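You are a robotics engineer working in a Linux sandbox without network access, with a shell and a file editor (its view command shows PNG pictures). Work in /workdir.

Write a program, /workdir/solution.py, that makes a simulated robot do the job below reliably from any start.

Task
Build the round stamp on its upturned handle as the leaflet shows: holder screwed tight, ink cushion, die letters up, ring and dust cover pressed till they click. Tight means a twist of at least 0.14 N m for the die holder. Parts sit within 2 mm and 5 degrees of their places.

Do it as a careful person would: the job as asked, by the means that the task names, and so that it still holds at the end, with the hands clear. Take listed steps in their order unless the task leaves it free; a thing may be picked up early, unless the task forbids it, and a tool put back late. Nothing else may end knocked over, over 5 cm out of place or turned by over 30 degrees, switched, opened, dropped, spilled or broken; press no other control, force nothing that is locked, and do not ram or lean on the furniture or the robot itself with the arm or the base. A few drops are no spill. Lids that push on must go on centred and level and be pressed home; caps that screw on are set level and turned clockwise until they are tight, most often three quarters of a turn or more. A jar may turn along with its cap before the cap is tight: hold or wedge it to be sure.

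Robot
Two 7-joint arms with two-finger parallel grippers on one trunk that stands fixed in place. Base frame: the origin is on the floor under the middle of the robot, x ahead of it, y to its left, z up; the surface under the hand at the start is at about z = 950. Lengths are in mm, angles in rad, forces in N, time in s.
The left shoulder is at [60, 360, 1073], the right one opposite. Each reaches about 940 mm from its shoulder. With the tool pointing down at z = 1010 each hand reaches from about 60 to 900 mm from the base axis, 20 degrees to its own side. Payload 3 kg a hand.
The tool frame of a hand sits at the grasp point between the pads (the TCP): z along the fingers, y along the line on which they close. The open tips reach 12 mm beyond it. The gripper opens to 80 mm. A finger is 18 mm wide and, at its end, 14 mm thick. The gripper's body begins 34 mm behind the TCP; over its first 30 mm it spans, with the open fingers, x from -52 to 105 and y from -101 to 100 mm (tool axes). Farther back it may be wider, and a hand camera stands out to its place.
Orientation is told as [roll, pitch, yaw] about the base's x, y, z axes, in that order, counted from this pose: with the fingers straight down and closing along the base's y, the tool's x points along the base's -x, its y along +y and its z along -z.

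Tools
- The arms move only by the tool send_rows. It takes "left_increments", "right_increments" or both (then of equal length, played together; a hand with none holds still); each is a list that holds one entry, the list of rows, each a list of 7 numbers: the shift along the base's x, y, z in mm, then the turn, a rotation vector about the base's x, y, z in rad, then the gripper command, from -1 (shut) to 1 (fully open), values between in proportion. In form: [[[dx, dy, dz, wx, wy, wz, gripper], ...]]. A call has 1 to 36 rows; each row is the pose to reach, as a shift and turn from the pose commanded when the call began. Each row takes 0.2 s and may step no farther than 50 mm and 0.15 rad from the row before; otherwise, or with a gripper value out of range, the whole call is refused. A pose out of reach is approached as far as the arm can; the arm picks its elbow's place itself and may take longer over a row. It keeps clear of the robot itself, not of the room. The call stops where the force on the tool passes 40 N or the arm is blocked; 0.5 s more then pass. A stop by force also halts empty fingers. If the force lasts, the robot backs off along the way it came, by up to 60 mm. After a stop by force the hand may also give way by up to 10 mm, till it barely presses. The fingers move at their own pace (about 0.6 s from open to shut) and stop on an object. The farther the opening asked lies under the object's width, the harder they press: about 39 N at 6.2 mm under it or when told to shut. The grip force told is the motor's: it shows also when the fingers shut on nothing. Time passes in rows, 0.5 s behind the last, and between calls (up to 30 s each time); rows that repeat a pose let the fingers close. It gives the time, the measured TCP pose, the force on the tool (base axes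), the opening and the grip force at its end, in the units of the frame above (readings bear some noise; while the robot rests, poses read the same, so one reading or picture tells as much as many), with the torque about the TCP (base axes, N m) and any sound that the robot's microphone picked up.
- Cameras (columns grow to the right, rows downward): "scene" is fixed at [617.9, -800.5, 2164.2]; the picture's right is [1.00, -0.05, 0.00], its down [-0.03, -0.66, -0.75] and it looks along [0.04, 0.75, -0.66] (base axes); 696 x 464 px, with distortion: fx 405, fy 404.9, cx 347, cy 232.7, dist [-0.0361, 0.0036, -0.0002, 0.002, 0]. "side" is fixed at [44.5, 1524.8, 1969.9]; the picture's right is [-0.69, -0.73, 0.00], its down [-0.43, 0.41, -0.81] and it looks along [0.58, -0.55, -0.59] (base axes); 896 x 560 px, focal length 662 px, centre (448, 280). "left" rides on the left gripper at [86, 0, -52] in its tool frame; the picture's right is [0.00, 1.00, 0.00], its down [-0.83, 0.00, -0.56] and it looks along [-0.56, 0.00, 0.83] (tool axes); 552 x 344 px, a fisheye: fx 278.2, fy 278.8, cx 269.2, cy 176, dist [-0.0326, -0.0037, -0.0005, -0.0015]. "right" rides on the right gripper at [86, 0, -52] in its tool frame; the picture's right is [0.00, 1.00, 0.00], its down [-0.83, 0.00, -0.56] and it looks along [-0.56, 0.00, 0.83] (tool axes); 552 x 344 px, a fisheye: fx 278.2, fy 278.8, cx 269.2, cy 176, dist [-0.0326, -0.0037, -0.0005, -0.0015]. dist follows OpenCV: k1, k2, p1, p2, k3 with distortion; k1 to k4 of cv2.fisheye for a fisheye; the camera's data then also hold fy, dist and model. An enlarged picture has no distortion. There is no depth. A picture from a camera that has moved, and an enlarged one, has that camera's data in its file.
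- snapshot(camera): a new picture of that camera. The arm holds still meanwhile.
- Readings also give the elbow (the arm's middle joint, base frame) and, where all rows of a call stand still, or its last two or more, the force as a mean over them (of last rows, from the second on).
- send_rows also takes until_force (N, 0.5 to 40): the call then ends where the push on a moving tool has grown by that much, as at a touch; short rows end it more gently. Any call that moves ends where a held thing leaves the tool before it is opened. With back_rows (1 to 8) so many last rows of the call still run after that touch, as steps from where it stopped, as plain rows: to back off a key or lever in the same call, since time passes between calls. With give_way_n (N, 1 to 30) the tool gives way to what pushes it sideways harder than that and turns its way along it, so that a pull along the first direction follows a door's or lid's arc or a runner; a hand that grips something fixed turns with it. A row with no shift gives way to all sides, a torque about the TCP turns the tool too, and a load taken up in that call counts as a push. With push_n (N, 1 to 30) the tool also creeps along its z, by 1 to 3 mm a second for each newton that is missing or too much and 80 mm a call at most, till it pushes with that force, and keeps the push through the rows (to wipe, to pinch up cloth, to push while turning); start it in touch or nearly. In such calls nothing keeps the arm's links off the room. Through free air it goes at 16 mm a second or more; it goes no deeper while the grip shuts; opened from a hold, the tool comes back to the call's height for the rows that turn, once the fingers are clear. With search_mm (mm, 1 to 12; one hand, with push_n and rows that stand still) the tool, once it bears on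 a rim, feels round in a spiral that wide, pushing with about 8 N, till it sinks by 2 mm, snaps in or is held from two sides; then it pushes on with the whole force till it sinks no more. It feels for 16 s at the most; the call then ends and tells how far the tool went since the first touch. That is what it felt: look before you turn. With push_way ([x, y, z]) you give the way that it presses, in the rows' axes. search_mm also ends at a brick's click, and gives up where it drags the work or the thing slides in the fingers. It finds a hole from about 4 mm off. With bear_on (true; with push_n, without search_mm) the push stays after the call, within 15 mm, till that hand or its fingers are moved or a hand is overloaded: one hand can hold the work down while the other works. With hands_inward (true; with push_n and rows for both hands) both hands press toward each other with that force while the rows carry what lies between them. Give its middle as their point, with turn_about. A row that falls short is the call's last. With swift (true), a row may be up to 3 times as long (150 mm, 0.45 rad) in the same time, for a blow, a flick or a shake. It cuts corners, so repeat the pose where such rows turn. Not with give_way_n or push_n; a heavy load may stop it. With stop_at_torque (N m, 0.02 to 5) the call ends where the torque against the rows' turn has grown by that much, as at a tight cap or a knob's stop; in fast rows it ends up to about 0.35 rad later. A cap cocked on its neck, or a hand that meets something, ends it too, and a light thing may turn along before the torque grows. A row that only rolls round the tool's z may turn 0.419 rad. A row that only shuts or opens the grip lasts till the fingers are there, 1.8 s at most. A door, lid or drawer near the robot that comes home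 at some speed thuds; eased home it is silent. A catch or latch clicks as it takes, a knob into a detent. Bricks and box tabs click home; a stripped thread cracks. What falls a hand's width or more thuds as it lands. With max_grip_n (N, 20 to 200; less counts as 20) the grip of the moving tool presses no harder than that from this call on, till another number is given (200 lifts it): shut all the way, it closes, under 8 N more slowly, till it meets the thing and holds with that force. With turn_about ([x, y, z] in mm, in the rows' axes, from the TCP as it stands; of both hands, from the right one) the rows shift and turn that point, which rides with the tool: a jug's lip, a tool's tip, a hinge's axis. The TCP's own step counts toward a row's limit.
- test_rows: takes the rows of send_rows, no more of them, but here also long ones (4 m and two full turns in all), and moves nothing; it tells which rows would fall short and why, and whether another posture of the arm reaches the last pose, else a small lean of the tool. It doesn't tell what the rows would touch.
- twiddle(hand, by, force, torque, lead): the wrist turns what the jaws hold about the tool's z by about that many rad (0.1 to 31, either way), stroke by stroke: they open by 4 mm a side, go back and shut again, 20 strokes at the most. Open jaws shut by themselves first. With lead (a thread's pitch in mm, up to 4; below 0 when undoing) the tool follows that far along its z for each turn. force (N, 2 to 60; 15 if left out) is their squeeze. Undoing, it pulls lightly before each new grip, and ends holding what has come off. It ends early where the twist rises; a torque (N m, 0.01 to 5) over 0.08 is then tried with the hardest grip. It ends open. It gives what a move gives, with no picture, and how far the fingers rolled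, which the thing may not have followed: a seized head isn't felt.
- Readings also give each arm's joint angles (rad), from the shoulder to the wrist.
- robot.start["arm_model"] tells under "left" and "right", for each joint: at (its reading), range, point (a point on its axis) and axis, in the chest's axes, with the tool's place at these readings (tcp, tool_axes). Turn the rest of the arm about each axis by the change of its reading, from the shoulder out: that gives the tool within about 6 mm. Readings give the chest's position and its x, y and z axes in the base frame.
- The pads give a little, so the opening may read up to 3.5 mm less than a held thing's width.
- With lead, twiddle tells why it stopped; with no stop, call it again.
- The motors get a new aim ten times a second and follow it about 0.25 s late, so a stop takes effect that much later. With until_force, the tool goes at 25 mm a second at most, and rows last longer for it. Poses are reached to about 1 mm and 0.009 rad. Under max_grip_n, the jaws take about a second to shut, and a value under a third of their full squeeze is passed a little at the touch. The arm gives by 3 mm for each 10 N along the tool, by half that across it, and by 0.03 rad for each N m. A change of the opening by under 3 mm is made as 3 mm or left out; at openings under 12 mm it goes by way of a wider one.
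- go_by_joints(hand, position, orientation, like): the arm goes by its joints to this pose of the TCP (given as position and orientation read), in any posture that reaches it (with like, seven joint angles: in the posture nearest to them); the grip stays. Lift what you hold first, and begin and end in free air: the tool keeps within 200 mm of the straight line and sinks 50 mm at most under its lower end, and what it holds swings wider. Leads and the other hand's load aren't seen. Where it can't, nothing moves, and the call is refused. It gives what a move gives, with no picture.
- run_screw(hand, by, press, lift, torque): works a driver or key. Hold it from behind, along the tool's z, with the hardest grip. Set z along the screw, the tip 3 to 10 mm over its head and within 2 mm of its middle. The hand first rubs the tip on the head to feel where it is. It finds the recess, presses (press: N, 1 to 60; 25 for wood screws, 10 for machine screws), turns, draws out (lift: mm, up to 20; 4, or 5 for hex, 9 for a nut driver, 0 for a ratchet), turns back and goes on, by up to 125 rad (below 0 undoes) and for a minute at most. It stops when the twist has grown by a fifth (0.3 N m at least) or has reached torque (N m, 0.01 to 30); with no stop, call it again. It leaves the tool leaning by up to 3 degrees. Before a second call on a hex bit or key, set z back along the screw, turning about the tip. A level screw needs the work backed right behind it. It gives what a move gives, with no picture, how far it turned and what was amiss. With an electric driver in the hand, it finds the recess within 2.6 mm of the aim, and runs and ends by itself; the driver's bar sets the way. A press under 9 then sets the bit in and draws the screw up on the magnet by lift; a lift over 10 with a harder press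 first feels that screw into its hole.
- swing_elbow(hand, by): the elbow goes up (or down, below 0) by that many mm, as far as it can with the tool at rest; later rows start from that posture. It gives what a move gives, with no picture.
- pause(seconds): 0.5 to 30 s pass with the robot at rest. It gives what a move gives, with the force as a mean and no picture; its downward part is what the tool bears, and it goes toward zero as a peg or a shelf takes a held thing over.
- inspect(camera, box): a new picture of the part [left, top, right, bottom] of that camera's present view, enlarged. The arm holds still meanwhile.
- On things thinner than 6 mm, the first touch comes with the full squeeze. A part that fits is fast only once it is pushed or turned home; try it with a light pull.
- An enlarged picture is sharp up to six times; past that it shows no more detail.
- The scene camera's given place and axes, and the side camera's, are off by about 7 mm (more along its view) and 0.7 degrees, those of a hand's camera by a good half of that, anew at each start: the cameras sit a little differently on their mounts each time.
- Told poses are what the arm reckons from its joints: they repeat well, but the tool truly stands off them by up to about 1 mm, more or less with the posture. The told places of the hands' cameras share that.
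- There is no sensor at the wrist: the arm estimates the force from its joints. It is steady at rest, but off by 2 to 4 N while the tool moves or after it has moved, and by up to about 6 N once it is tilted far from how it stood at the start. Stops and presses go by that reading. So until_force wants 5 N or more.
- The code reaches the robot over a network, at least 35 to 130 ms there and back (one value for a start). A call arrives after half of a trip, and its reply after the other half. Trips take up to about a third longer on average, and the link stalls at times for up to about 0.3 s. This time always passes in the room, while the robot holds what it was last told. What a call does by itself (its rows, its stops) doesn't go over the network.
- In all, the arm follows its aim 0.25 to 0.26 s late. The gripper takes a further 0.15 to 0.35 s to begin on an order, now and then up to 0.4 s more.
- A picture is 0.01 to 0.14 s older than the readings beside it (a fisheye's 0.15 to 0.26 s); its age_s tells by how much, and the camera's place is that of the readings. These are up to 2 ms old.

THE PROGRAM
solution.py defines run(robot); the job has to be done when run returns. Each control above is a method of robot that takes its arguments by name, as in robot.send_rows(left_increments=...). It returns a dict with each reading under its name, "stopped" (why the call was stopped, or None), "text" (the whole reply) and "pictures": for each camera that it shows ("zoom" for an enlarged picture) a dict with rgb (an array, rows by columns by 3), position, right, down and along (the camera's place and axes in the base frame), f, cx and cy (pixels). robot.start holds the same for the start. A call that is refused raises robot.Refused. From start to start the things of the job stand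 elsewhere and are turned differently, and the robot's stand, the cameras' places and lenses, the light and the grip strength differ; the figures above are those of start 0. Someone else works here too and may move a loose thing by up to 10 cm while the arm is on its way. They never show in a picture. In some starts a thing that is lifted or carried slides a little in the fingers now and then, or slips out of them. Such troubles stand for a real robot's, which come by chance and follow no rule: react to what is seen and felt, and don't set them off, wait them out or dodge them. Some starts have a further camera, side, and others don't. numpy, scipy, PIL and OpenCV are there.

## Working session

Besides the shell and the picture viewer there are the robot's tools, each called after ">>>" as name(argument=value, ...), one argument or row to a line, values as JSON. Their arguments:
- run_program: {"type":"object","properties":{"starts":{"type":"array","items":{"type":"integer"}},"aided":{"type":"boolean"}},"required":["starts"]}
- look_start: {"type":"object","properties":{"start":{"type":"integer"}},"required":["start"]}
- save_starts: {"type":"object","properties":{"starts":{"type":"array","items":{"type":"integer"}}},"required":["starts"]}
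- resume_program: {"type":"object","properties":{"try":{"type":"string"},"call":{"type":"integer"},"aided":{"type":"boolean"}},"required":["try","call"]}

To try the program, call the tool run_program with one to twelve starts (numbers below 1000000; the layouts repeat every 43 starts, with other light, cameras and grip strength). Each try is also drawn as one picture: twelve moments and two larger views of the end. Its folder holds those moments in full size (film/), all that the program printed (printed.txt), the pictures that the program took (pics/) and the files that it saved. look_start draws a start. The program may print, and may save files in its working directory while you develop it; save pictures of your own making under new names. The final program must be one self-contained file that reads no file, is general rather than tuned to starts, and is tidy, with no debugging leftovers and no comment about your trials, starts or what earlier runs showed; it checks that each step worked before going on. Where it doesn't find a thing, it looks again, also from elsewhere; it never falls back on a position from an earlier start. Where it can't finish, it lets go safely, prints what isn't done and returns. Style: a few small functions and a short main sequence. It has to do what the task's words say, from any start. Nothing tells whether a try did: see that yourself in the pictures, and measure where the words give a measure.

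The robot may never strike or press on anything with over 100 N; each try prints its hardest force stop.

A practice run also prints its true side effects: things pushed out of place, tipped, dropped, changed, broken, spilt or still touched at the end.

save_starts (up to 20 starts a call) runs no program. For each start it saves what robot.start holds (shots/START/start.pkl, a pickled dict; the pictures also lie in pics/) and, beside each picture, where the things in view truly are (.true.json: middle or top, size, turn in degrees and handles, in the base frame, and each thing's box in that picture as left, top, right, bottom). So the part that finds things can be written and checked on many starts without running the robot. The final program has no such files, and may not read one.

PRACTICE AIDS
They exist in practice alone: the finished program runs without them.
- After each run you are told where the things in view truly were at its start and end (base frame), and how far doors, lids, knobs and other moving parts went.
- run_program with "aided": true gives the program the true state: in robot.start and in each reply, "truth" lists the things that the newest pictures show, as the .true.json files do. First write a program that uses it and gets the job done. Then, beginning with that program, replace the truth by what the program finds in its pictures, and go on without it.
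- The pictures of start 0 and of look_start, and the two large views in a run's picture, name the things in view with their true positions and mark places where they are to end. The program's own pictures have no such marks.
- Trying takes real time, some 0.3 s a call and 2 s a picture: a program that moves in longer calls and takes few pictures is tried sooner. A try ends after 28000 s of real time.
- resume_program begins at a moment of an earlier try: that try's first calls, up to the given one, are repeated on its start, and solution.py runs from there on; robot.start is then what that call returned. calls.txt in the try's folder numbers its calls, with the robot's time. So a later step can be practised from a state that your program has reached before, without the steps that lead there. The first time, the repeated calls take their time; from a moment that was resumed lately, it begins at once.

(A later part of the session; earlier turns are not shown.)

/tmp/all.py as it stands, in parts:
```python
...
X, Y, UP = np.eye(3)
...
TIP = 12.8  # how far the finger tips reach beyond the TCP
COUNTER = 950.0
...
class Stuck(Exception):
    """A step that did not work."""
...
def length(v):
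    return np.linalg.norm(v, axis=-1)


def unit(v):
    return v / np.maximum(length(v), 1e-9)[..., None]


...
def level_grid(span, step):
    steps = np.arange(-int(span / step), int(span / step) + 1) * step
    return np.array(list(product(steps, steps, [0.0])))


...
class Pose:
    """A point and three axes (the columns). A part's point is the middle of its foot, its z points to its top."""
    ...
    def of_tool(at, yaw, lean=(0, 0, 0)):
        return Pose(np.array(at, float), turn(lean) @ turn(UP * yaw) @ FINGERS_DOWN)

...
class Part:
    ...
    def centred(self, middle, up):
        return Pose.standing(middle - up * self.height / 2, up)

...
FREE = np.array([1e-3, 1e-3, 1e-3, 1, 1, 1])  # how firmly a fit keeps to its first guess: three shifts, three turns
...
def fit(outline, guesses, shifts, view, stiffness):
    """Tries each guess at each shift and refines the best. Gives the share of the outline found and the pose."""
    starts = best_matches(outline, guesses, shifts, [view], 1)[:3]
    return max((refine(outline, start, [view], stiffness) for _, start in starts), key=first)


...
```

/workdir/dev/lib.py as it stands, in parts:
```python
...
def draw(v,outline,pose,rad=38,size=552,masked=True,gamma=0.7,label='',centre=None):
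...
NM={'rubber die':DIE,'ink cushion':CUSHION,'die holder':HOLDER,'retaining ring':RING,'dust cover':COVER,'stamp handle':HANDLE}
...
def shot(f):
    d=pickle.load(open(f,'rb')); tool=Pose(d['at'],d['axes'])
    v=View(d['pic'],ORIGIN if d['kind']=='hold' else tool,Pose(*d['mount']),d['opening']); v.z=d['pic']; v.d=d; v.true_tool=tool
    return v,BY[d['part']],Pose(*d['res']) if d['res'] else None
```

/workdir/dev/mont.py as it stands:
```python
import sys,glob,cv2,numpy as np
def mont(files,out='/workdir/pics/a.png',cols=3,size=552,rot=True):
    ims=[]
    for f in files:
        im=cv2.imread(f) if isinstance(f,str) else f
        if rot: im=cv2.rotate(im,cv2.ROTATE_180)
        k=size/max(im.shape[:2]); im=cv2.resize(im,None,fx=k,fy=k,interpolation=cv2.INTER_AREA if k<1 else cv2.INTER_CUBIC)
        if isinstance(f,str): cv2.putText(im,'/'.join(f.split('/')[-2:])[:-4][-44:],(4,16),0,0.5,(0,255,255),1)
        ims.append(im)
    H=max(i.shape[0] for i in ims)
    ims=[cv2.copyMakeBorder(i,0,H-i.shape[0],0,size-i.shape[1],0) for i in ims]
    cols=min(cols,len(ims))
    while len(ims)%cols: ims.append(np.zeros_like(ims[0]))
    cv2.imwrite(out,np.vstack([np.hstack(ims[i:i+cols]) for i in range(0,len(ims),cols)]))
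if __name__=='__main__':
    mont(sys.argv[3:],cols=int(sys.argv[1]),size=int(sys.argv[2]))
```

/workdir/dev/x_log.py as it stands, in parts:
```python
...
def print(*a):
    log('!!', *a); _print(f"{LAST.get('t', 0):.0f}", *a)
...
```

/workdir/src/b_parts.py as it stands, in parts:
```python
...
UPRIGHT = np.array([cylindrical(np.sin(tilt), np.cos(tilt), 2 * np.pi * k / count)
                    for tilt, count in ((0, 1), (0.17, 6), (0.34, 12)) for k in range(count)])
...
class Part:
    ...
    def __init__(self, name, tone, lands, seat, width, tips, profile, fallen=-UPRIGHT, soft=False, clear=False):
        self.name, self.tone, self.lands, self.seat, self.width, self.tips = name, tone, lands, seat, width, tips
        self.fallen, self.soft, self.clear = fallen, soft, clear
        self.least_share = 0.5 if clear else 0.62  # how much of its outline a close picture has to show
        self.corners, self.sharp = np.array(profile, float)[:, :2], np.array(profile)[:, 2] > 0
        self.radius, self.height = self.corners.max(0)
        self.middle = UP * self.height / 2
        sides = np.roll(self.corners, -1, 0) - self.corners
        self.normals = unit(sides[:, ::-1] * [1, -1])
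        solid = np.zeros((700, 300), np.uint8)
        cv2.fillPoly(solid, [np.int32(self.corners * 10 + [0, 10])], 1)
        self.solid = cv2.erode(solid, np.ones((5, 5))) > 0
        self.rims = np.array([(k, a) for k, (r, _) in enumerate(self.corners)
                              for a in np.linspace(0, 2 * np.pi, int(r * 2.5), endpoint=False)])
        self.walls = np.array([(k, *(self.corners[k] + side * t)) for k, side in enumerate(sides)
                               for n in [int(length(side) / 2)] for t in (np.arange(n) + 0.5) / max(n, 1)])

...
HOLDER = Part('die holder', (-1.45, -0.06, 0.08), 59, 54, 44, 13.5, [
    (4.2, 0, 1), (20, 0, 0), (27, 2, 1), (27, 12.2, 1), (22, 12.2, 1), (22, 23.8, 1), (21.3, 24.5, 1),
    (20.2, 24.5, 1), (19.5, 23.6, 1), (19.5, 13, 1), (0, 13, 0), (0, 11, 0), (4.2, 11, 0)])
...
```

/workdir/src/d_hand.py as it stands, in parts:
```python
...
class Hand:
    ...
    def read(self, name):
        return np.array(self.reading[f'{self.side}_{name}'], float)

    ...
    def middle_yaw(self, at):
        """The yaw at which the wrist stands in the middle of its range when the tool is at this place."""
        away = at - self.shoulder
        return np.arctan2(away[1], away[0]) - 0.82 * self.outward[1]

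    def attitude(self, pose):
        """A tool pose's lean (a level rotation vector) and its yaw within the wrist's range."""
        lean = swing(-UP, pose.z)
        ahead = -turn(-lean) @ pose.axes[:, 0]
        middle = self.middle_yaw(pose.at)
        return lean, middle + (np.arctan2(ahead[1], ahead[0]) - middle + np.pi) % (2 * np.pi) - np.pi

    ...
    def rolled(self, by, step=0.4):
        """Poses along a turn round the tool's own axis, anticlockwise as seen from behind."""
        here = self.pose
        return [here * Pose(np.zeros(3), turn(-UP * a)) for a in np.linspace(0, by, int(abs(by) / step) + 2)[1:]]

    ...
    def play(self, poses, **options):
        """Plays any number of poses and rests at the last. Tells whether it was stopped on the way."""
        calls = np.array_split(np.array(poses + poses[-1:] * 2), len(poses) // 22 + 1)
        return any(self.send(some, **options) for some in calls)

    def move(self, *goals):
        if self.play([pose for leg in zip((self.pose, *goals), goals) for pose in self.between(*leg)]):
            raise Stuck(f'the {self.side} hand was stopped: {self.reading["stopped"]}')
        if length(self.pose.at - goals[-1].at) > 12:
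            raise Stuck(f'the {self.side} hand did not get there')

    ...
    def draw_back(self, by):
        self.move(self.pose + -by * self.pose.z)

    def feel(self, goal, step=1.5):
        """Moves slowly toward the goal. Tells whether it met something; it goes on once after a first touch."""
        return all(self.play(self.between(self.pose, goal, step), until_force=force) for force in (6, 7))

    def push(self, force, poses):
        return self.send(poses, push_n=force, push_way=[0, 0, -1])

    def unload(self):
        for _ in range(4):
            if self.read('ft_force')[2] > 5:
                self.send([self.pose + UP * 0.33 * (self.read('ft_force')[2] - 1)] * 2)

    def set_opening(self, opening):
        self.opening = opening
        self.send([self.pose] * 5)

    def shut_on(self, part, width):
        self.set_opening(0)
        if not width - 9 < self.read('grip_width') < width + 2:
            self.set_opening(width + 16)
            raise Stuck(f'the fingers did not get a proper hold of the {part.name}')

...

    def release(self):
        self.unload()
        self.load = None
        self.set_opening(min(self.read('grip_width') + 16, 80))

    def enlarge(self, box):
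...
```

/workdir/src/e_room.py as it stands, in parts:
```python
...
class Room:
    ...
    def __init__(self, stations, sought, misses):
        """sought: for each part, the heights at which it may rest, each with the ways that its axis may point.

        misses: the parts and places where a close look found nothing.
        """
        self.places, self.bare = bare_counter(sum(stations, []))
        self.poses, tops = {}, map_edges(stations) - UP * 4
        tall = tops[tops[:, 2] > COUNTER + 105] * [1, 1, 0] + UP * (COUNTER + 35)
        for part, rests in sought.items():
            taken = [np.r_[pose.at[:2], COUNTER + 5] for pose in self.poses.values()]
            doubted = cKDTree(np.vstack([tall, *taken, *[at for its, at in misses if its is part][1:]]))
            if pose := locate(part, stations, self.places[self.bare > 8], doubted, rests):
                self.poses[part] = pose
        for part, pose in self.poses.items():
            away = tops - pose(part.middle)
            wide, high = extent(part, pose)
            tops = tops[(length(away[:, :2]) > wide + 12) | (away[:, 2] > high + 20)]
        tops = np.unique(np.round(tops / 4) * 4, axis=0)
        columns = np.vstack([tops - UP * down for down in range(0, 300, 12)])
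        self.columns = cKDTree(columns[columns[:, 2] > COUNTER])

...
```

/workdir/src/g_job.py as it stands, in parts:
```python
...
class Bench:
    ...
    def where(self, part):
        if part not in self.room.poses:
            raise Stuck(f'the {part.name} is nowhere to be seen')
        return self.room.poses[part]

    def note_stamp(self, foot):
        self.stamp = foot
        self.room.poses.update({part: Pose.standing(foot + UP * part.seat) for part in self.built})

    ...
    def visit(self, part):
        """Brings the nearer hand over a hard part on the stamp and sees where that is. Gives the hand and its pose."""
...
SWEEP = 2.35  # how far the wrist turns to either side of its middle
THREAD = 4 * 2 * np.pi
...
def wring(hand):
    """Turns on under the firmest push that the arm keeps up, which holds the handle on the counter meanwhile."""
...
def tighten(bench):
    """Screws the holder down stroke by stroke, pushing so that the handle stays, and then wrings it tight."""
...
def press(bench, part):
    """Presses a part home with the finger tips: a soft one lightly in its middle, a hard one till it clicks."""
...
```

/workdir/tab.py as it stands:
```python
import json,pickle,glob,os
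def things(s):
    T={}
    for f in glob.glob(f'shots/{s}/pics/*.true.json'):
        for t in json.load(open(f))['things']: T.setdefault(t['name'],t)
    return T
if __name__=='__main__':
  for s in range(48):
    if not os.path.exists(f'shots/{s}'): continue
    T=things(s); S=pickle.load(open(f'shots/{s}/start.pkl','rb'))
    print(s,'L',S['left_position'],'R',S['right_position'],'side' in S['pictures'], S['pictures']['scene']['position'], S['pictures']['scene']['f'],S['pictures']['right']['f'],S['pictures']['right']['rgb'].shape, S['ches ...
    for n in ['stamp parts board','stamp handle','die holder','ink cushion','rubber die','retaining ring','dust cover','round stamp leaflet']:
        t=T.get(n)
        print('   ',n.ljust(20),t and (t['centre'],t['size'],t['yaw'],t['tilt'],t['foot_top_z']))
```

```bash
cd /workdir && cat src/f_plan.py src/g_job.py; cat dev/x_log.py dev/build.py dev/sumlog.py
```

```text
# ---------------------------------------------------------------- choosing grips and routes

HOVER = UP * 60
REACH = 705  # from the shoulder to the middle of the wrist


def rod(a, b, radius):
    """Balls (x, y, z, radius) in a row from a to b."""
    return np.linspace([*a, radius], [*b, radius], int(length(np.subtract(a, b)) / radius) + 2)


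def gripper_balls(opening):
    fingers = [rod((0, side * (opening / 2 + y), z), (0, side * (opening / 2 + y), z - 14), radius)
               for side in (1, -1) for y, z, radius in ((7, 4, 9), (13, -18, 12))]
    body = [rod((0, -84, z), (0, 84, z), 22) for z in (-55, -95)]
    return np.vstack(fingers + body + [(-38, 0, -62, 20), rod((93, 0, -65), (40, 0, -90), 22),
                                       rod((0, 0, -130), (0, 0, -260), 48)])


def arm_balls(hand, pose, balls):
    """The balls of the gripper and of the forearm at a tool pose, and whether the arm reaches that pose."""
    flange = pose([0, 0, -207])
    back = hand.shoulder - flange
    wrist = flange + 88 * unit(back - pose.z * (back @ pose.z))
    forearm = [[*(wrist + along * unit(hand.shoulder + 150 * UP - wrist)), 70] for along in (0, 70, 140)]
    return np.vstack([np.c_[pose(balls[:, :3]), balls[:, 3]], forearm]), 250 < length(wrist - hand.shoulder) < REACH


def leeway(room, hand, poses, balls, but):
    """How much room each ball has at each pose, in units of the room that it should have; -9 if out of reach."""
    placed, reached = map(np.array, zip(*(arm_balls(hand, pose, balls) for pose in poses)))
    gaps = room.distance(placed[..., :3], but) - placed[..., 3]
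    return np.where(reached[:, None], gaps / (6 + 0.6 * placed[..., 3]), -9)


def grips(part, pose, lean=0.0, fallen=False):
    """The tool poses all round a part that grip it, leaning about the line on which the fingers close.

    A fallen disc is gripped from its foot, the toppled handle across its knob.
    """
    if not fallen:
        height, beyond = part.tips + 8 * abs(np.sin(lean)), 0
    elif part is HANDLE:
        height, beyond, lean = 8, 9, lean - np.pi / 2
    else:
        height, beyond, lean = min(part.height - 2.5, 11) - 8 * abs(np.sin(lean)), 0, lean + np.pi
    turns = [turn(UP * around) @ turn(Y * lean) @ FINGERS_DOWN for around in np.arange(24) * np.pi / 12]
    return [pose * Pose(UP * height + (beyond - TIP) * axes[:, 2], axes) for axes in turns]


def grip_width(part, pose):
    return part.width if pose.z[2] > 0.5 else 2 * part.radius


def best_grip(room, hands, part):
    """The hand and tool pose with the most room to grip a part; square grips and short ways are preferred."""
    pose, choices = room.poses[part], []
    balls = gripper_balls(grip_width(part, pose) + 16)
    for hand, lean in product(hands, np.arange(-3, 5) * 0.15):
        round_about = grips(part, pose, lean, pose.z[2] < 0.5)
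        crowding = np.exp(-3 * leeway(room, hand, round_about, balls, part)).sum(1)
        for grip, cost in zip(round_about, crowding):
            yaw = hand.attitude(grip)[1]
            if abs(yaw - hand.middle_yaw(grip.at)) < 2.45 and arm_balls(hand, grip + HOVER, balls)[1]:
                way = length(grip.at - hand.pose.at) / 600 + 0.1 * abs(yaw - hand.attitude(hand.pose)[1])
                choices.append((cost + way + bool(lean) + 2 * lean ** 2 + angle(grip.z, -UP) ** 2, hand, grip))
    cost, hand, grip = min(choices, key=first, default=(np.inf, None, None))
    if cost > 30:
        raise Stuck(f'no hand can get at the {part.name}')
    return hand, grip


def route(room, hand, goal):
    """The poses at which a short, free way to the goal bends and ends."""
    balls, start = gripper_balls(hand.opening), hand.pose
    if hand.load:
        for height in (8, max(hand.load.height - 8, 8)):
            rim = hand.held(cylindrical(hand.load.radius - 8, height, np.arange(8) * np.pi / 4))
            balls = np.vstack([balls, np.c_[rim, np.full(8, 8)]])
    bends = [end + X * x + Y * y + UP * z for end in (start, goal)
             for x, y, z in product((0, -80, -180), (0, -100, 100), (0, 35, 70, 140))]
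    bends.sort(key=lambda bend: length(bend.at - start.at) + length(goal.at - bend.at))
    wanted = np.minimum(leeway(room, hand, [start, goal], balls, hand.load).min(0) - 0.2, 1.8).clip(-1)
    best = (-1, None)
    for bend in bends:
        way = hand.between(start, bend, 25) + hand.between(bend, goal, 25)
        best = max(best, ((leeway(room, hand, way, balls, hand.load) - wanted).min(), bend), key=first)
        if best[0] > 0:
            break
    if best[1] is None:
        raise Stuck(f'the {hand.side} hand has no free way')
    return [best[1], goal]


# ---------------------------------------------------------------- moving about and handling parts

STATIONS = {'right': ((380, 100), (600, 120)), 'left': ((400, 170), (600, 210))}  # ahead and outward


class Bench:
    """The hands, the room and the stamp so far: the parts that are built in, and where its foot stands."""

    def __init__(self, robot):
        self.hands = [Hand(robot, 'right'), Hand(robot, 'left')]
        self.room, self.stamp, self.built, self.handled, self.surveys = None, None, [], set(), 0

    @property
    def top(self):
        """The uppermost of the hard parts that are built in."""
        return [part for part in self.built if not part.soft][-1]

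    def other(self, hand):
        return self.hands[hand is self.hands[0]]

    def where(self, part):
        if part not in self.room.poses:
            raise Stuck(f'the {part.name} is nowhere to be seen')
        return self.room.poses[part]

    def note_stamp(self, foot):
        self.stamp = foot
        self.room.poses.update({part: Pose.standing(foot + UP * part.seat) for part in self.built})

    def on_stamp(self, part):
        pose = self.room.poses.get(part)
        return pose and length((pose.at - self.stamp - UP * part.seat) / [8, 8, 15]) < 1

    def park(self, hand):
        if length(hand.pose.at - hand.home.at) > 20:
            hand.move(*(route(self.room, hand, hand.home) if self.room else [hand.rise(), hand.home]))

    def travel(self, hand, goal):
        self.park(self.other(hand))
        hand.move(*route(self.room, hand, goal))

    def photograph(self, hand):
        """Four views from the corners of each of a hand's stations, which lie elsewhere in each survey."""
        stations, aside = [], cylindrical(30 * bool(self.surveys), 0, 2.4 * self.surveys)
        for ahead, out in STATIONS[hand.side]:
            stations.append([])
            for x, y in ((0, 0), (0, 60), (60, 60), (60, 0)):
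                at = X * (ahead + x) + hand.outward * (out + y) + UP * (CEILING + 20) + aside
                hand.move(Pose.of_tool(at, np.pi, -0.55 * Y))
                if not hand.mount:
                    hand.calibrate()
                stations[-1].append(hand.view(hand.enlarge([40, 0, 500, 344])))
        hand.move(hand.home)
        return stations

    def survey(self, part):
        """Finds the loose parts, the stamp and all else on the counter. part is the one whose turn it is."""
        for hand in self.hands:
            hand.opening = 80
            self.park(hand)
        stations = [station for hand in self.hands for station in self.photograph(hand)]
        self.surveys += 1
        sought = {self.top: [(COUNTER + self.top.seat, [UP])]} if self.built else {}
        sought |= {loose: [(COUNTER + 10, [UP])] for loose in PARTS if loose not in self.built}
        if part in self.handled:
            sought[part].append((COUNTER + part.seat + 5, [UP]) if self.built else (COUNTER + 10, TOPPLED))
        self.room = Room(stations, sought, [miss for hand in self.hands for miss in hand.misses])
        if self.built:
            seen = [pose.at for its, pose in self.room.poses.items()
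                    if its in (self.top, part) and pose.at[2] > COUNTER + its.seat - 15]
            self.note_stamp(np.r_[seen[0][:2], COUNTER] if seen else self.stamp)

    def line_up(self, part):
        """Brings a hand over a loose part and looks at it closely. Gives that hand and its grip."""
        rests = [UPRIGHT, part.fallen] if part in self.handled else [UPRIGHT]
        self.where(part)
        hand, grip = best_grip(self.room, self.hands, part)
        for _ in range(4):
            hand.opening = grip_width(part, self.where(part)) + 16
            self.travel(hand, grip + HOVER)
            looked = hand.pose
            self.room.poses[part] = hand.look_for(part, self.where(part), *rests)
            hand, grip = best_grip(self.room, self.hands, part)
            if length((grip + HOVER).at - looked.at) < 25 and length(turn_vector(grip.axes @ looked.axes.T)) < 0.45:
                return hand, grip
        raise Stuck(f'no steady view of the {part.name}')

    def take(self, part):
        """Picks up a part. Gives the hand that then holds it by its top."""
        hand, grip = self.line_up(part)
        pose = self.where(part)
        self.handled.add(part)
        hand.opening = grip_width(part, pose) + 16
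        hand.move(grip + UP * 33)
        hand.pick(part, pose, grip, grip_width(part, pose))
        del self.room.poses[part]
        hand.move(grip + UP * 45)
        return hand if pose.z[2] > 0.5 else self.hand_over(hand)

    def hand_over(self, giver):
        """Passes a fallen part to the other hand, which takes it by its top with crossed fingers."""
        taker, part = self.other(giver), giver.load
        places = [np.array([x, 0, COUNTER + z]) for z in (190, 230, 270, 310) for x in (430, 380)]
        place = max(places, key=lambda at: min(1.5, *(
            leeway(self.room, hand, [hand.level(at)], gripper_balls(80), part).min() for hand in self.hands)))
        self.travel(giver, giver.level(place))
        giver.check_hold()
        pose = giver.pose * giver.held
        grip = min(grips(part, pose), key=lambda grip: 5 * abs(grip.axes[:, 1] @ giver.pose.axes[:, 1])
                   + abs(taker.attitude(grip)[1] - taker.middle_yaw(place)))
        taker.opening = part.width + 16
        taker.move(*route(self.room, taker, grip + -100 * grip.z), grip + -33 * grip.z)
        taker.pick(part, pose, grip, part.width)
        giver.release()
        giver.draw_back(80)
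        return taker

    def put_down(self, hand, near):
        part, place = hand.load, self.room.free_place(near)
        self.travel(hand, hand.holding(place + UP * 35))
        with suppress(Stuck):
            hand.check_hold()
        hand.move(hand.holding(place + UP * 12))
        hand.feel(hand.holding(place - UP * 12))
        self.room.poses[part] = hand.pose * hand.held
        hand.release()
        hand.draw_back(60)

    def visit(self, part):
        """Brings the nearer hand over a hard part on the stamp and sees where that is. Gives the hand and its pose."""
        hand = min(self.hands, key=lambda hand: length(hand.pose.at - self.stamp))
        guess = Pose.standing(self.stamp + UP * part.seat)
        self.travel(hand, Pose.of_tool(guess(UP * (part.height + 55)), hand.middle_yaw(guess.at)))
        pose = hand.look_for(part, guess)
        self.note_stamp(np.r_[pose.at[:2], self.stamp[2]])
        return hand, pose

    def back_off(self):
        """Draws the hands clear and sets down what they carry."""
        for hand in sorted(self.hands, key=lambda hand: bool(hand.load)):
            if hand.load and not self.other(hand).load:
                self.put_down(hand, hand.pose.at * [1, 1, 0] + UP * COUNTER)
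            elif hand.pose.at[2] < CEILING:
                hand.release()
                hand.draw_back(50)


# ---------------------------------------------------------------- the steps

SWEEP = 2.35  # how far the wrist turns to either side of its middle
THREAD = 4 * 2 * np.pi


def stand_handle(bench):
    """Stands the handle where a hand can turn round it."""
    hand = bench.take(HANDLE)
    bench.put_down(hand, np.array([350, -50, COUNTER]))
    bench.note_stamp(hand.look_for(HANDLE, bench.where(HANDLE)).at)


def lower_on(bench, hand):
    """Looks at the load and at the stamp, and lowers the one on the other. Tells whether it went on."""
    part, top = hand.load, bench.top
    above = UP * (max(done.seat + done.height for done in bench.built) + 14)
    over = hand.holding(bench.stamp + above)
    bench.travel(hand, over + -55 * unit(over.axes[:, 0] * [1, 1, 0]))
    hand.check_hold()
    if part.soft and angle(hand.held.z, -UP) > 0.12:
        raise Stuck(f'the {part.name} sits askew in the fingers')
    bench.note_stamp(hand.look_for(top, bench.where(top)).at - UP * top.seat)
    hand.move_exactly(hand.holding(bench.stamp + above))
    hand.feel(hand.holding(bench.stamp + UP * (part.lands - 3)))
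    if (hand.pose * hand.held).at[2] < bench.stamp[2] + part.lands + 1.8:
        return True
    hand.move(hand.holding(bench.stamp + above))
    return False


def set_on(bench, part):
    """Sets a part on the stamp. The holder gets a first turn, so that its thread takes."""
    hand = bench.take(part)
    if not any(lower_on(bench, hand) for _ in range(3)):
        raise Stuck(f'the {part.name} does not go on the stamp')
    foot = (hand.pose * hand.held).at
    if part is HOLDER:
        hand.push(15, [hand.holding(foot, hand.middle_yaw(foot) - max(by, 0)) for by in np.arange(-5, 13) * 0.13])
    bench.note_stamp(np.r_[foot[:2], bench.stamp[2]])
    hand.release()
    hand.draw_back(30)


def wring(hand):
    """Turns on under the firmest push that the arm keeps up, which holds the handle on the counter meanwhile."""
    firm = 0
    for _ in range(11):
        deeper = np.clip(0.4 * (36 - hand.read('ft_force')[2]), -1, 2.5)
        if hand.send([pose + -UP * deeper for pose in hand.rolled(-0.39, 0.1)]):
            return False
        firm += hand.read('ft_force')[2] > 34.5
        if firm == 3:
            return True
    return False


def tighten(bench):
    """Screws the holder down stroke by stroke, pushing so that the handle stays, and then wrings it tight."""
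    hand, pose = bench.visit(HOLDER)
    at, yaw = pose(UP * (HOLDER.tips + TIP + 0.5)), hand.middle_yaw(pose.at) + SWEEP
    hand.set_opening(HOLDER.width + 16)
    turned, sunk, tight = 0, 0, False
    while not tight and turned < 2.5 * THREAD:
        hand.play(hand.rolled(yaw - hand.attitude(hand.pose)[1]))
        if hand.feel(Pose.of_tool(at, yaw), 4) and hand.pose.at[2] > at[2] + 2:
            raise Stuck('the fingers met something beside the die holder')
        hand.shut_on(HOLDER, HOLDER.width)
        hand.push(30, [hand.pose] * 6)
        height = hand.pose.at[2]
        if turned > 1.1 * THREAD and sunk < 0.7:
            tight = wring(hand)
        else:
            hand.push(30, hand.rolled(-2 * SWEEP))
        turned, sunk, height = turned + 2 * SWEEP, height - hand.pose.at[2], hand.pose.at[2]
        hand.release()
        at = np.r_[hand.pose.at[:2], height + 1.5]
        bench.note_stamp(np.r_[at[:2], bench.stamp[2]])
        hand.move(hand.pose + UP * 4)
    hand.draw_back(30)
    if not tight or bench.visit(HOLDER)[1].at[2] > bench.stamp[2] + HOLDER.seat + 1.6:
        raise Stuck('the die holder is not screwed home')


def press(bench, part):
    """Presses a part home with the finger tips: a soft one lightly in its middle, a hard one till it clicks."""
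    hand, _ = bench.visit(HOLDER if part.soft else part)
    hand.opening = 0 if part.soft else 38
    top = bench.stamp + UP * (part.seat + part.height + TIP)
    for yaw in hand.middle_yaw(top) + np.array([0, np.pi / 2]):
        hand.move(Pose.of_tool(top + UP * 20, yaw))
        hand.feel(Pose.of_tool(top - UP * 4, yaw))
        if not part.soft:
            hand.push(30, [hand.pose] * 10)
            hand.unload()
        proud = hand.pose.at[2] - top[2]
        hand.draw_back(30)
        if -2.5 < proud < 1.5 and (part.soft or any(hand.clicked for hand in bench.hands)):
            return
    raise Stuck(f'the {part.name} is not home')


def build_in(bench, part):
    if part is HANDLE:
        return stand_handle(bench)
    if not bench.on_stamp(part):
        set_on(bench, part)
    return tighten(bench) if part is HOLDER else press(bench, part)


def accomplish(bench, part):
    """Builds a part in. After any trouble it backs off, looks over the whole counter and tries again."""
    for hand in bench.hands:
        hand.clicked = False
    for attempt in range(7):
        try:
            if attempt:
                bench.back_off()
            if attempt or not bench.room:
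                bench.survey(part)
            build_in(bench, part)
            bench.built.append(part)
            bench.note_stamp(bench.stamp)
            return True
        except Stuck as trouble:
            print(f'{trouble}; looking again')
    return False


def run(robot):
    bench = Bench(robot)
    if not all(accomplish(bench, part) for part in PARTS):
        print('Not built in:', ', '.join(part.name for part in PARTS if part not in bench.built))
        with suppress(Stuck):
            bench.back_off()
    for hand in bench.hands:
        with suppress(Stuck):
            bench.park(hand)
import pickle, time, functools
np.set_printoptions(precision=2, suppress=True, linewidth=220)
TRUTH = {}
LONG = {'handle': 'stamp handle', 'die holder': 'die holder', 'ink cushion': 'ink cushion', 'rubber die': 'rubber die', 'retaining ring': 'retaining ring', 'dust cover': 'dust cover'}
COUNT = [0]
LAST = {}
_print = print
def log(*a):
    with open('log.txt', 'a') as f: _print(*a, file=f)
def print(*a):
    log('!!', *a); _print(f"{LAST.get('t', 0):.0f}", *a)
def wrap(cls, name, after):
    f = getattr(cls, name) if cls else globals()[name]
    @functools.wraps(f)
    def g(*a, **k):
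        try: r = f(*a, **k)
        except Stuck as e:
            after(e, *a, **k); raise
        after(r, *a, **k); return r
    if cls: setattr(cls, name, g)
    else: globals()[name] = g
def _enlarge(self, box):
    rep = self.robot.inspect(camera=self.side, box=[int(e) for e in box])
    for t in rep.get('truth') or []: TRUTH[t['name']] = t
    LAST['pic'] = rep['pictures']['zoom']; COUNT[0] += 1; LAST['shares'] = []
    return rep['pictures']['zoom']
Hand.enlarge = _enlarge
def keep(h, kind, part, guess, res):
    pic = LAST['pic']; m = h.mount or CAMERA
    pickle.dump(dict(kind=kind, part=part.name, side=h.side, pic={k: pic[k] for k in ('rgb', 'f', 'cx', 'cy')}, at=h.pose.at, axes=h.pose.axes, mount=(m.at, m.axes), opening=float(h.read('grip_width')),
        guess=(guess.at, guess.axes) if guess else None, res=(res.at, res.axes) if isinstance(res, Pose) else None, truth=dict(TRUTH)), open(f'{COUNT[0]:03d}_{kind}_{part.name.split()[-1]}.pkl', 'wb'))
def err(part, pose):
    t = TRUTH.get(LONG[part.name])
    return f"err={pose(part.middle) - t['centre']} ttilt={t['tilt']}" if t else ''
_fit = fit
def fit(*a):
    r = _fit(*a); LAST['shares'].append(r[0]); return r
def T(h): return f"{h.reading['t']:6.1f} {h.side[0]}"
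def _look(r, h, part, guess, *rests):
    keep(h, 'look', part, guess, r)
    log(T(h), f'#{COUNT[0]} look', part.name, 'share', np.array(LAST['shares']), r if isinstance(r, Stuck) else f"at={r.at} d={r(part.middle)-guess(part.middle)} tilt={np.degrees(angle(r.z, UP)):.1f} {err(part, r)}")
wrap(Hand, 'look_for', _look)
def _hold(r, h):
    keep(h, 'hold', h.load, None, h.held)
    log(T(h), f'#{COUNT[0]} hold', h.load.name, 'share', np.array(LAST['shares']), f"off={h.held.at-UP*(TIP+h.load.tips)} z={h.held.z} w={h.read('grip_width')} {err(h.load, h.pose*h.held)}", r or '')
wrap(Hand, 'check_hold', _hold)
def _send(r, h, poses, **o):
    LAST['t'] = h.reading['t']; LAST['n'] = LAST.get('n', 0) + 1
    extra = [l for l in h.reading['text'].split('\n') if l.startswith(('heard', 'out of'))]
    if o or r or extra or h.read('ft_force')[2] > 25:
        log(T(h), '  send', len(poses), *[f'{k[:5]}={v}' for k, v in o.items() if k != 'push_way'], 'p', h.pose.at, f"yaw={h.attitude(h.pose)[1]:.2f}", 'F', h.read('ft_force'), 'Tz', h.read('torque')[2], 'w', h.read('grip_width'),
            'STOP ' + str(h.reading['stopped'] or r)[11:(18 if 'until_force' in o else 140)] if r else '', extra or '')
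wrap(Hand, 'send', _send)
wrap(Hand, 'shut_on', lambda r, h, part, w: log(T(h), 'grip', part.name, h.pose.at, 'lean', h.attitude(h.pose)[0][:2], f"yaw={h.attitude(h.pose)[1]:.2f}", 'w', h.read('grip_width'), 'F', h.read('ft_force'), r or ''))
wrap(Hand, 'move_exactly', lambda r, h, goal: length((h.pose.at - goal.at)[:2]) > 0.7 and log(T(h), '  inexact', h.pose.at - goal.at))
wrap(None, 'lower_on', lambda r, b, h: log(T(h), 'lower', r, h.load and (h.load.lands, (h.pose*h.held).at-b.stamp)))
_Room = Room.__init__
def _room(self, stations, sought, misses):
    pickle.dump(dict(sought={p.name: v for p, v in sought.items()}, truth=dict(TRUTH), stations=[[dict(pic=dict(rgb=np.uint8(np.round(np.exp(v.log) - 20)), f=v.f, cx=v.centre[0], cy=v.centre[1]), at=v.tool.at, axes=v.tool.axes,
        mount=((v.tool.inverse() * v.camera).at, (v.tool.inverse() * v.camera).axes), opening=float(v.opening)) for v in s] for s in stations]), open(f'{COUNT[0]:03d}_survey.pkl', 'wb'))
    _Room(self, stations, sought, misses)
    log(f"{LAST['t']:6.1f} survey", *[f"{p.name.split()[-1]}={v.at.round()}/{np.degrees(angle(v.z, UP)):.0f}" for p, v in self.poses.items()])
Room.__init__ = _room
def rel(h, tag):
    if h.robot.start.get('truth'):
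        h.picture(h.pose(UP * 40), 90); a, b = TRUTH['stamp handle'], TRUTH['die holder']
        log(T(h), tag, 'handle', a['centre'], a['yaw'], 'holder', b['centre'], b['yaw'], 'rel', (b['yaw'] - a['yaw']) % 360)
_push = Hand.push
def _p(h, force, poses):
    if force == 15: rel(h, 'before')
    r = _push(h, force, poses)
    if len(poses) == 12: rel(h, 'stroke')
    return r
Hand.push = _p
wrap(None, 'wring', lambda r, h: rel(h, f'wring {r}'))
_db = Hand.draw_back
def _d(h, by):
    log(T(h), '  back from', h.pose.at); _db(h, by)
Hand.draw_back = _d
wrap(None, 'accomplish', lambda r, b, part: log(f"{LAST['t']:6.1f} == {part.name} {r} stamp {b.stamp}"))
import sys,glob
s=''.join(open(f).read() for f in sorted(glob.glob('/workdir/src/*.py'))).rstrip('\n')+'\n'
for f in sys.argv[1:]: s+='\n\n'+open(f).read()
open('/workdir/solution.py','w').write(s); compile(s,'solution.py','exec'); print(len(s.split('\n')),'lines')
import sys,re,glob
for d in sys.argv[1:]:
    L=open(d+'/log.txt').read().split('\n'); print('=====',d)
    rel=[l.split('rel')[-1].strip() for l in L if ' before handle' in l or ' wring ' in l]
    print('rel',rel,'snaps',sum('snap' in l for l in L),'strokes',sum('send 12 push' in l for l in L))
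    for l in L:
        if l.startswith('!!') or 'False' in l or ('STOP' in l and 'until=' not in l) or 'thud' in l or 'out of' in l or 'inexact' in l and max(map(abs,map(float,re.findall(r'-?[\d.]+',l.split('inexact')[1]))))>1.2: print(l[:230])
        m=re.search(r'err=\[(.*?)\]',l)
        if m:
            e=list(map(float,m[1].split()))
            if max(abs(e[0]),abs(e[1]))>1.5 or abs(e[2])>2.2: print(l[:230])
    print(' '.join(l.split('==')[0].strip()+l.split('==')[1].split('stamp')[0].replace(' True','') for l in L if '==' in l))
```

```bash
cd /workdir && python3 - <<'EOF'
import re
def sub(f,a,b):
    s=open(f).read(); assert s.count(a)==1,(f,a,s.count(a)); open(f,'w').write(s.replace(a,b))
sub('src/e_room.py',"tall = tops[tops[:, 2] > COUNTER + 105] * [1, 1, 0] + UP * (COUNTER + 35)","tall = tops[tops[:, 2] > COUNTER + 100] - UP * 22")
sub('src/g_job.py',"""            self.note_stamp(np.r_[seen[0][:2], COUNTER] if seen else self.stamp)
""","""            foot = min(seen, key=lambda at: length((at - self.stamp)[:2]), default=self.stamp)
            self.note_stamp(np.r_[foot[:2], COUNTER])
""")
sub('src/g_job.py',"""        rests = [UPRIGHT, part.fallen] if part in self.handled else [UPRIGHT]
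        self.where(part)
""","""        as_seen = UPRIGHT @ self.where(part).axes.T
        rests = [UPRIGHT, part.fallen, as_seen] if part in self.handled else [UPRIGHT]
""")
sub('src/d_hand.py',"""    def release(self):
        self.unload()
        self.load = None
        self.set_opening(min(self.read('grip_width') + 16, 80))
""","""    def release(self, gap=16):
        self.unload()
        self.load = None
        self.set_opening(min(self.read('grip_width') + gap, 80))
""")
s=open('src/g_job.py').read()
a=s.index('def tighten(bench):'); b=s.index('def press(bench, part):')
s=s[:a]+'''def tighten(bench):
    """Screws the holder down stroke by stroke, pushing so that the handle stays, and then wrings it tight."""
    hand, pose = bench.visit(HOLDER)
    at, yaw = pose(UP * (FLANGE + TIP)), hand.middle_yaw(pose.at) + SWEEP
    hand.opening = HOLDER.width + 6.5
    hand.move(Pose.of_tool(at + UP * 22, yaw))
    turned, sunk, tight = 0, 0, False
    while not tight and turned < 2.5 * THREAD:
        hand.play(hand.rolled(yaw - hand.attitude(hand.pose)[1]))
        if not hand.feel(Pose.of_tool(at - UP * 5, yaw)) or abs(hand.pose.at[2] - at[2]) > 3:
            raise Stuck('the fingers do not come to rest on the flange of the die holder')
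        hand.shut_on(HOLDER, HOLDER.width)
        hand.push(30, [hand.pose] * 6)
        if turned > 1.1 * THREAD and sunk < 0.5:
            tight = wring(hand)
        else:
            hand.push(30, hand.rolled(-2 * SWEEP))
        turned, sunk, at = turned + 2 * SWEEP, at[2] - hand.pose.at[2], hand.pose.at
        bench.note_stamp(np.r_[at[:2], bench.stamp[2]])
        hand.release(7.5)
        hand.move(hand.pose + UP * 4)
    hand.draw_back(30)
    if not tight or bench.visit(HOLDER)[1].at[2] > bench.stamp[2] + HOLDER.seat + 1.6:
        raise Stuck('the die holder is not screwed home')


'''+s[b:]
s=s.replace("THREAD = 4 * 2 * np.pi\n","THREAD = 4 * 2 * np.pi\nFLANGE = 12.2  # how high over the holder's foot its flange ends\n")
open('src/g_job.py','w').write(s)
sub('src/b_parts.py',"""        self.least_share = 0.5 if clear else 0.62  # how much of its outline a close picture has to show
""","""        self.least_share = 0.5 if clear else 0.62  # how much of its outline a close picture has to show
""")
EOF
grep -h "look handle" runs/03[12]_start*/log.txt | cut -c1-200 | head -60
```

```text
  77.4 l #19 look handle share [0.8] at=[600.23 112.89 950.59] d=[-2.   -1.48  0.98] tilt=0.0 err=[ 0.23 -0.11  0.59] ttilt=0
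  98.6 l #21 look handle share [0.8] at=[318.26 -51.58 950.39] d=[-0.1   0.69 -0.  ] tilt=0.0 err=[0.26 0.42 0.39] ttilt=0
 113.8 l #24 look handle share [0.88] at=[318.36 -51.73 950.6 ] d=[ 0.1  -0.15  0.21] tilt=0.0 err=[0.36 0.27 0.6 ] ttilt=0
  77.7 l #19 look handle share [0.81] at=[660.41 110.49 950.49] d=[-1.97 -1.23 -0.35] tilt=0.0 err=[0.41 0.49 0.49] ttilt=0
 100.2 l #21 look handle share [0.78] at=[349.83 -51.98 950.01] d=[-0.04  0.73 -0.15] tilt=0.0 err=[-0.17  0.02  0.01] ttilt=0
 116.9 l #24 look handle share [0.86] at=[349.94 -52.37 950.07] d=[ 0.11 -0.39  0.06] tilt=0.0 err=[-0.06 -0.37  0.07] ttilt=0
  79.2 l #19 look handle share [0.83] at=[721.48 220.95 949.89] d=[-0.16  0.51  0.87] tilt=0.0 err=[-0.52  0.95 -0.11] ttilt=0
 104.4 l #21 look handle share [0.83] at=[398.29 -51.36 950.09] d=[0.1  1.1  0.56] tilt=0.0 err=[0.29 0.64 0.09] ttilt=0
 200.3 l #41 look handle share [0.88] at=[397.87 -51.17 950.33] d=[-2.18  1.62  0.33] tilt=0.0 err=[-0.13  0.83  0.33] ttilt=0
  80.0 l #19 look handle share [0.8] at=[686.16 187.16 949.89] d=[-2.01 -0.47  0.77] tilt=0.0 err=[ 0.16  0.16 -0.11] ttilt=0
 107.9 l #21 look handle share [0.82] at=[350.29 -51.91 950.  ] d=[-0.18  0.53 -0.03] tilt=0.0 err=[0.29 0.09 0.  ] ttilt=0
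 124.3 l #24 look handle share [0.86] at=[350.12 -51.8  950.14] d=[-0.17  0.1   0.14] tilt=0.0 err=[0.12 0.2  0.14] ttilt=0
  78.3 l #19 look handle share [0.81] at=[673.48 124.5  950.28] d=[-1.65 -1.56 -1.38] tilt=0.0 err=[ 0.48 -0.5   0.28] ttilt=0
 102.6 l #21 look handle share [0.81] at=[350.22 -52.02 950.07] d=[0.15 0.16 0.03] tilt=0.0 err=[ 0.22 -0.02  0.07] ttilt=0
 120.8 l #24 look handle share [0.88] at=[350.31 -52.21 949.92] d=[ 0.09 -0.2  -0.15] tilt=0.0 err=[ 0.31 -0.21 -0.08] ttilt=0
  81.5 l #19 look handle share [0.8] at=[739.46 212.04 950.1 ] d=[ 0.02 -2.07  5.53] tilt=0.0 err=[0.46 0.04 0.1 ] ttilt=0
 176.5 l #36 look handle share [0.54 0.55] the handle is not where it was
 260.0 l #53 look handle share [0.4  0.57] the handle is not where it was
 341.1 l #70 look handle share [0.45 0.51] the handle is not where it was
 424.4 l #87 look handle share [0.54 0.64] the handle is not where it was
 510.5 l #104 look handle share [0.54 0.65] the handle is not where it was
 598.4 l #121 look handle share [0.47 0.55] the handle is not where it was
  77.9 l #19 look handle share [0.8] at=[589.54 131.92 950.31] d=[-0.68 -1.35 -0.34] tilt=0.0 err=[ 0.54 -0.08  0.31] ttilt=0
  83.6 l #20 look handle share [0.84] at=[588.9  131.84 950.02] d=[-0.64 -0.08 -0.29] tilt=0.0 err=[-0.1  -0.16  0.02] ttilt=0
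 110.1 l #22 look handle share [0.82] at=[318.7  -51.72 949.98] d=[ 0.05  0.44 -0.57] tilt=0.0 err=[-0.3   0.28 -0.02] ttilt=0
 206.6 r #42 look handle share [0.87] at=[318.6  -51.92 950.58] d=[-1.24 -1.04  0.58] tilt=0.0 err=[-0.4   0.08  0.58] ttilt=0
  79.0 l #19 look handle share [0.82] at=[700.48 265.63 950.11] d=[-0.2   0.6   2.92] tilt=0.0 err=[0.48 0.63 0.11] ttilt=0
 102.8 l #21 look handle share [0.8] at=[397.92 -52.15 950.42] d=[-0.05  0.38 -0.13] tilt=0.0 err=[-0.08 -0.15  0.42] ttilt=0
 208.9 l #41 look handle share [0.89] at=[397.66 -51.88 951.54] d=[-1.3   1.35  1.54] tilt=0.0 err=[-0.34  0.12  1.54] ttilt=0
```

```bash
cd /workdir && cat dev/v4.py; cat dev/lib.py | head -60; ls runs/032_start27/*.pkl; grep -n "survey\|!!" runs/032_start27/log.txt | cut -c1-220
```

```text
from lib import *
ims=[]
for f in sys.argv[1:]:
    v,part,res=shot(f); d=v.d
    g=Pose(*d['guess']) if d['guess'] else res
    t=d['truth'].get({v:k for k,v in NM.items()}[part]); print(f,t and (t['centre'],t['tilt'],t['yaw']))
    if res is None:
        middle=g(part.middle); shifts = np.vstack([level_grid(12, 1) + unit(middle - v.eye) * depth for depth in (-8, -4, 0, 4, 8)])
        s,res=max((fit(part.outline,[part.centred(middle,up) for up in ups],shifts,v,FREE) for ups in (UPRIGHT,part.fallen)),key=first); print(s,res(part.middle),res.z)
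    ims.append(draw(v,part.outline,res,rad=55,size=500,label=f[-22:]))
cv2.imwrite('pics/a.png',np.hstack(ims))
import sys,glob,pickle,os,time
sys.path.insert(0,'/workdir/dev'); sys.path.insert(0,'/workdir')
from mont import mont
from tab import things
exec(compile(''.join(open(f).read() for f in sorted(glob.glob('/workdir/src/*.py'))),'/tmp/all.py','exec'))
open('/tmp/all.py','w').write(''.join(open(f).read() for f in sorted(glob.glob('/workdir/src/*.py'))))
np.set_printoptions(precision=2,suppress=True,linewidth=200)
def load(f,mount=None):
    z=pickle.load(open(f,'rb')); p,R=z['pose']
    v=View(z,Pose(p,R),mount or CAMERA,z['last'][z['hand']+'_grip_width']); v.z=z; v.file=f
    return v
def draw(v,outline,pose,rad=38,size=552,masked=True,gamma=0.7,label='',centre=None):
    P,D,W=outline(pose.inverse()(v.eye)); P=pose(P); c=P.mean(0) if centre is None else centre
    u=v.project(c); k=v.f*rad/((c-v.eye)@v.camera.z)/(size/2)
    M=np.array([[k,0,u[0]-k*size/2],[0,k,u[1]-k*size/2]])
    im=cv2.warpAffine(v.z['rgb'][...,::-1],M,(size,size),flags=cv2.INTER_CUBIC|cv2.WARP_INVERSE_MAP)
    im=((im/255.)**gamma*255).astype(np.uint8)
    sh=v.shows(P) if masked else W>0
    for q,w,s in zip((v.project(P)-M[:,2])/k,W,sh):
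        cv2.circle(im,(int(q[0]*16),int(q[1]*16)),18,(0,0,255) if not s else (0,255,0) if w==1 else (0,255,255),-1,cv2.LINE_AA,4)
    im=cv2.rotate(im,cv2.ROTATE_180); cv2.putText(im,label,(3,14),0,0.45,(255,255,255),1); return im
def survey(run):
    D=pickle.load(open(run+'/survey.pkl','rb')); M={}
    for d in D:
        if d['kind']=='pads': s,M[d['side']]=camera_mount(d['pic']); assert s>0.75,(run,s)
    out={'wide':[],'mid':[],'pads':[]}
    for d in D:
        v=View(d['pic'],Pose(d['at'],d['axes']),M[d['side']],d['opening']); v.z=d['pic']; out[d['kind']].append(v)
    return out
NM={'rubber die':DIE,'ink cushion':CUSHION,'die holder':HOLDER,'retaining ring':RING,'dust cover':COVER,'stamp handle':HANDLE}
def topmap(pts,T=None,k=1):
    Hm=np.zeros((950,1100)); i=((1100-pts[:,0])).astype(int); j=((650-pts[:,1])).astype(int); m=(i>=0)&(i<950)&(j>=0)&(j<1100)
    np.maximum.at(Hm,(i[m],j[m]),pts[m,2]); Hm=cv2.dilate(Hm,np.ones((3,3)))
    im=cv2.applyColorMap((np.sqrt(np.clip((Hm-945)/290,0,1))*255).astype(np.uint8),cv2.COLORMAP_JET); im[Hm==0]=0; im[(Hm>0)&(Hm<940)]=(255,0,255)
    for n,t in (T or {}).items():
        if 'size' not in t: continue
        c=t['centre']; r=((650-c[1],1100-c[0]),(t['size'][0],t['size'][1]) if n in NM else (t['size'][0],t['size'][1]),-t['yaw']-90); cv2.polylines(im,[cv2.boxPoints(r).astype(int)],True,(255,255,255),1)
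    return im
BY={p.name:p for p in PARTS}
def shot(f):
    d=pickle.load(open(f,'rb')); tool=Pose(d['at'],d['axes'])
    v=View(d['pic'],ORIGIN if d['kind']=='hold' else tool,Pose(*d['mount']),d['opening']); v.z=d['pic']; v.d=d; v.true_tool=tool
    return v,BY[d['part']],Pose(*d['res']) if d['res'] else None
runs/032_start27/018_survey.pkl
runs/032_start27/019_look_handle.pkl
runs/032_start27/035_survey.pkl
runs/032_start27/036_look_handle.pkl
runs/032_start27/052_survey.pkl
runs/032_start27/053_look_handle.pkl
runs/032_start27/069_survey.pkl
runs/032_start27/070_look_handle.pkl
runs/032_start27/086_survey.pkl
runs/032_start27/087_look_handle.pkl
runs/032_start27/103_survey.pkl
runs/032_start27/104_look_handle.pkl
runs/032_start27/120_survey.pkl
runs/032_start27/121_look_handle.pkl
1:  47.0 survey handle=[739. 214. 945.]/0 holder=[723. 127. 952.]/18 cushion=[725.   0. 964.]/1 die=[725. -80. 966.]/3 ring=[861.  99. 951.]/13 cover=[ 795. -101.  955.]/5
6:!! the handle is not in the fingers; looking again
8: 139.6 survey handle=[795. 301. 996.]/98 holder=[723. 128. 951.]/14 cushion=[725.   0. 964.]/2 die=[725. -80. 966.]/4 ring=[861.  99. 951.]/14 cover=[ 796. -101.  955.]/6
10:!! the handle is not where it was; looking again
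12: 225.4 survey handle=[770. 175. 971.]/100 holder=[723. 127. 952.]/18 cushion=[725.   0. 964.]/1 die=[725. -80. 966.]/4 ring=[861.  99. 951.]/12 cover=[ 795. -101.  955.]/4
14:!! the handle is not where it was; looking again
16: 306.6 survey handle=[814. 327. 970.]/4 holder=[723. 128. 951.]/14 cushion=[725.   0. 964.]/2 die=[725. -80. 966.]/6 ring=[861.  98. 951.]/13 cover=[ 795. -101.  954.]/5
18:!! the handle is not where it was; looking again
20: 387.3 survey handle=[797. 307. 994.]/98 holder=[723. 128. 951.]/17 cushion=[726.   0. 964.]/2 die=[725. -80. 966.]/5 ring=[862.  99. 951.]/13 cover=[ 796. -101.  954.]/4
22:!! the handle is not where it was; looking again
24: 473.2 survey handle=[801. 307. 992.]/99 holder=[723. 128. 952.]/18 cushion=[725.   0. 964.]/0 die=[725. -80. 966.]/3 ring=[861.  99. 951.]/13 cover=[ 795. -101.  954.]/4
26:!! the handle is not where it was; looking again
28: 561.3 survey handle=[796. 303. 994.]/96 holder=[723. 127. 952.]/16 cushion=[725.   0. 964.]/2 die=[725. -80. 966.]/3 ring=[861.  99. 951.]/13 cover=[ 796. -101.  953.]/5
30:!! the handle is not where it was; looking again
32:!! Not built in: handle, die holder, ink cushion, rubber die, retaining ring, dust cover
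```

```bash
cd /workdir && cat > dev/t18.py <<'EOF'
from lib import *
ims=[]
for f in sys.argv[1:]:
    v,part,res=shot(f); d=v.d
    g=Pose(*d['guess'])
    t=d['truth'].get({v:k for k,v in NM.items()}[part]); print(f,t and (t['centre'],t['tilt'],t['yaw']), 'guess',g(part.middle),g.z)
    middle=g(part.middle); shifts = np.vstack([level_grid(12, 1) + unit(middle - v.eye) * depth for depth in (-8, -4, 0, 4, 8)])
    t0=time.time()
    fits=[fit(part.outline,[part.centred(middle,up) for up in ups],shifts,v,FREE) for ups in (UPRIGHT,part.fallen,UPRIGHT@g.axes.T)]
    for s,res in fits: print('  ',round(s,2),res(part.middle),res.z)
    print(time.time()-t0)
    s,res=max(fits,key=first)
    ims.append(draw(v,part.outline,res,rad=55,size=500,label=f[-22:]))
cv2.imwrite('pics/a.png',np.hstack(ims))
EOF
python3 dev/t18.py runs/032_start27/053_look_handle.pkl runs/032_start27/036_look_handle.pkl runs/032_start27/087_look_handle.pkl
```

```text
runs/032_start27/053_look_handle.pkl ([795.0, 155.0, 969.0], 102, -135.0) guess [795.73 157.21 964.75] [ 0.81 -0.56 -0.18]
   0.4 [786.03 164.22 971.95] [-0.28  0.17  0.94]
   0.86 [795.26 154.75 969.71] [ 0.79 -0.57 -0.22]
   0.86 [795.23 154.74 969.76] [ 0.79 -0.57 -0.22]
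0.29033327102661133
runs/032_start27/036_look_handle.pkl ([795.0, 155.0, 969.0], 102, -135.0) guess [808.13 329.82 991.29] [ 0.41  0.9  -0.14]
   0.51 [803.29 327.4  995.67] [-0.27 -0.15  0.95]
   0.53 [823.54 344.01 986.51] [ 0.06  0.98 -0.21]
   0.58 [817.81 339.07 993.91] [ 0.18  0.91 -0.38]
0.2844047546386719
runs/032_start27/087_look_handle.pkl ([795.0, 155.0, 969.0], 102, -135.0) guess [810.43 335.3  989.26] [ 0.43  0.89 -0.14]
   0.54 [807.76 328.83 994.32] [-0.17 -0.29  0.94]
   0.66 [825.67 355.73 982.6 ] [ 0.26  0.95 -0.17]
   0.61 [823.4  354.95 982.24] [ 0.24  0.94 -0.25]
0.2868642807006836
```

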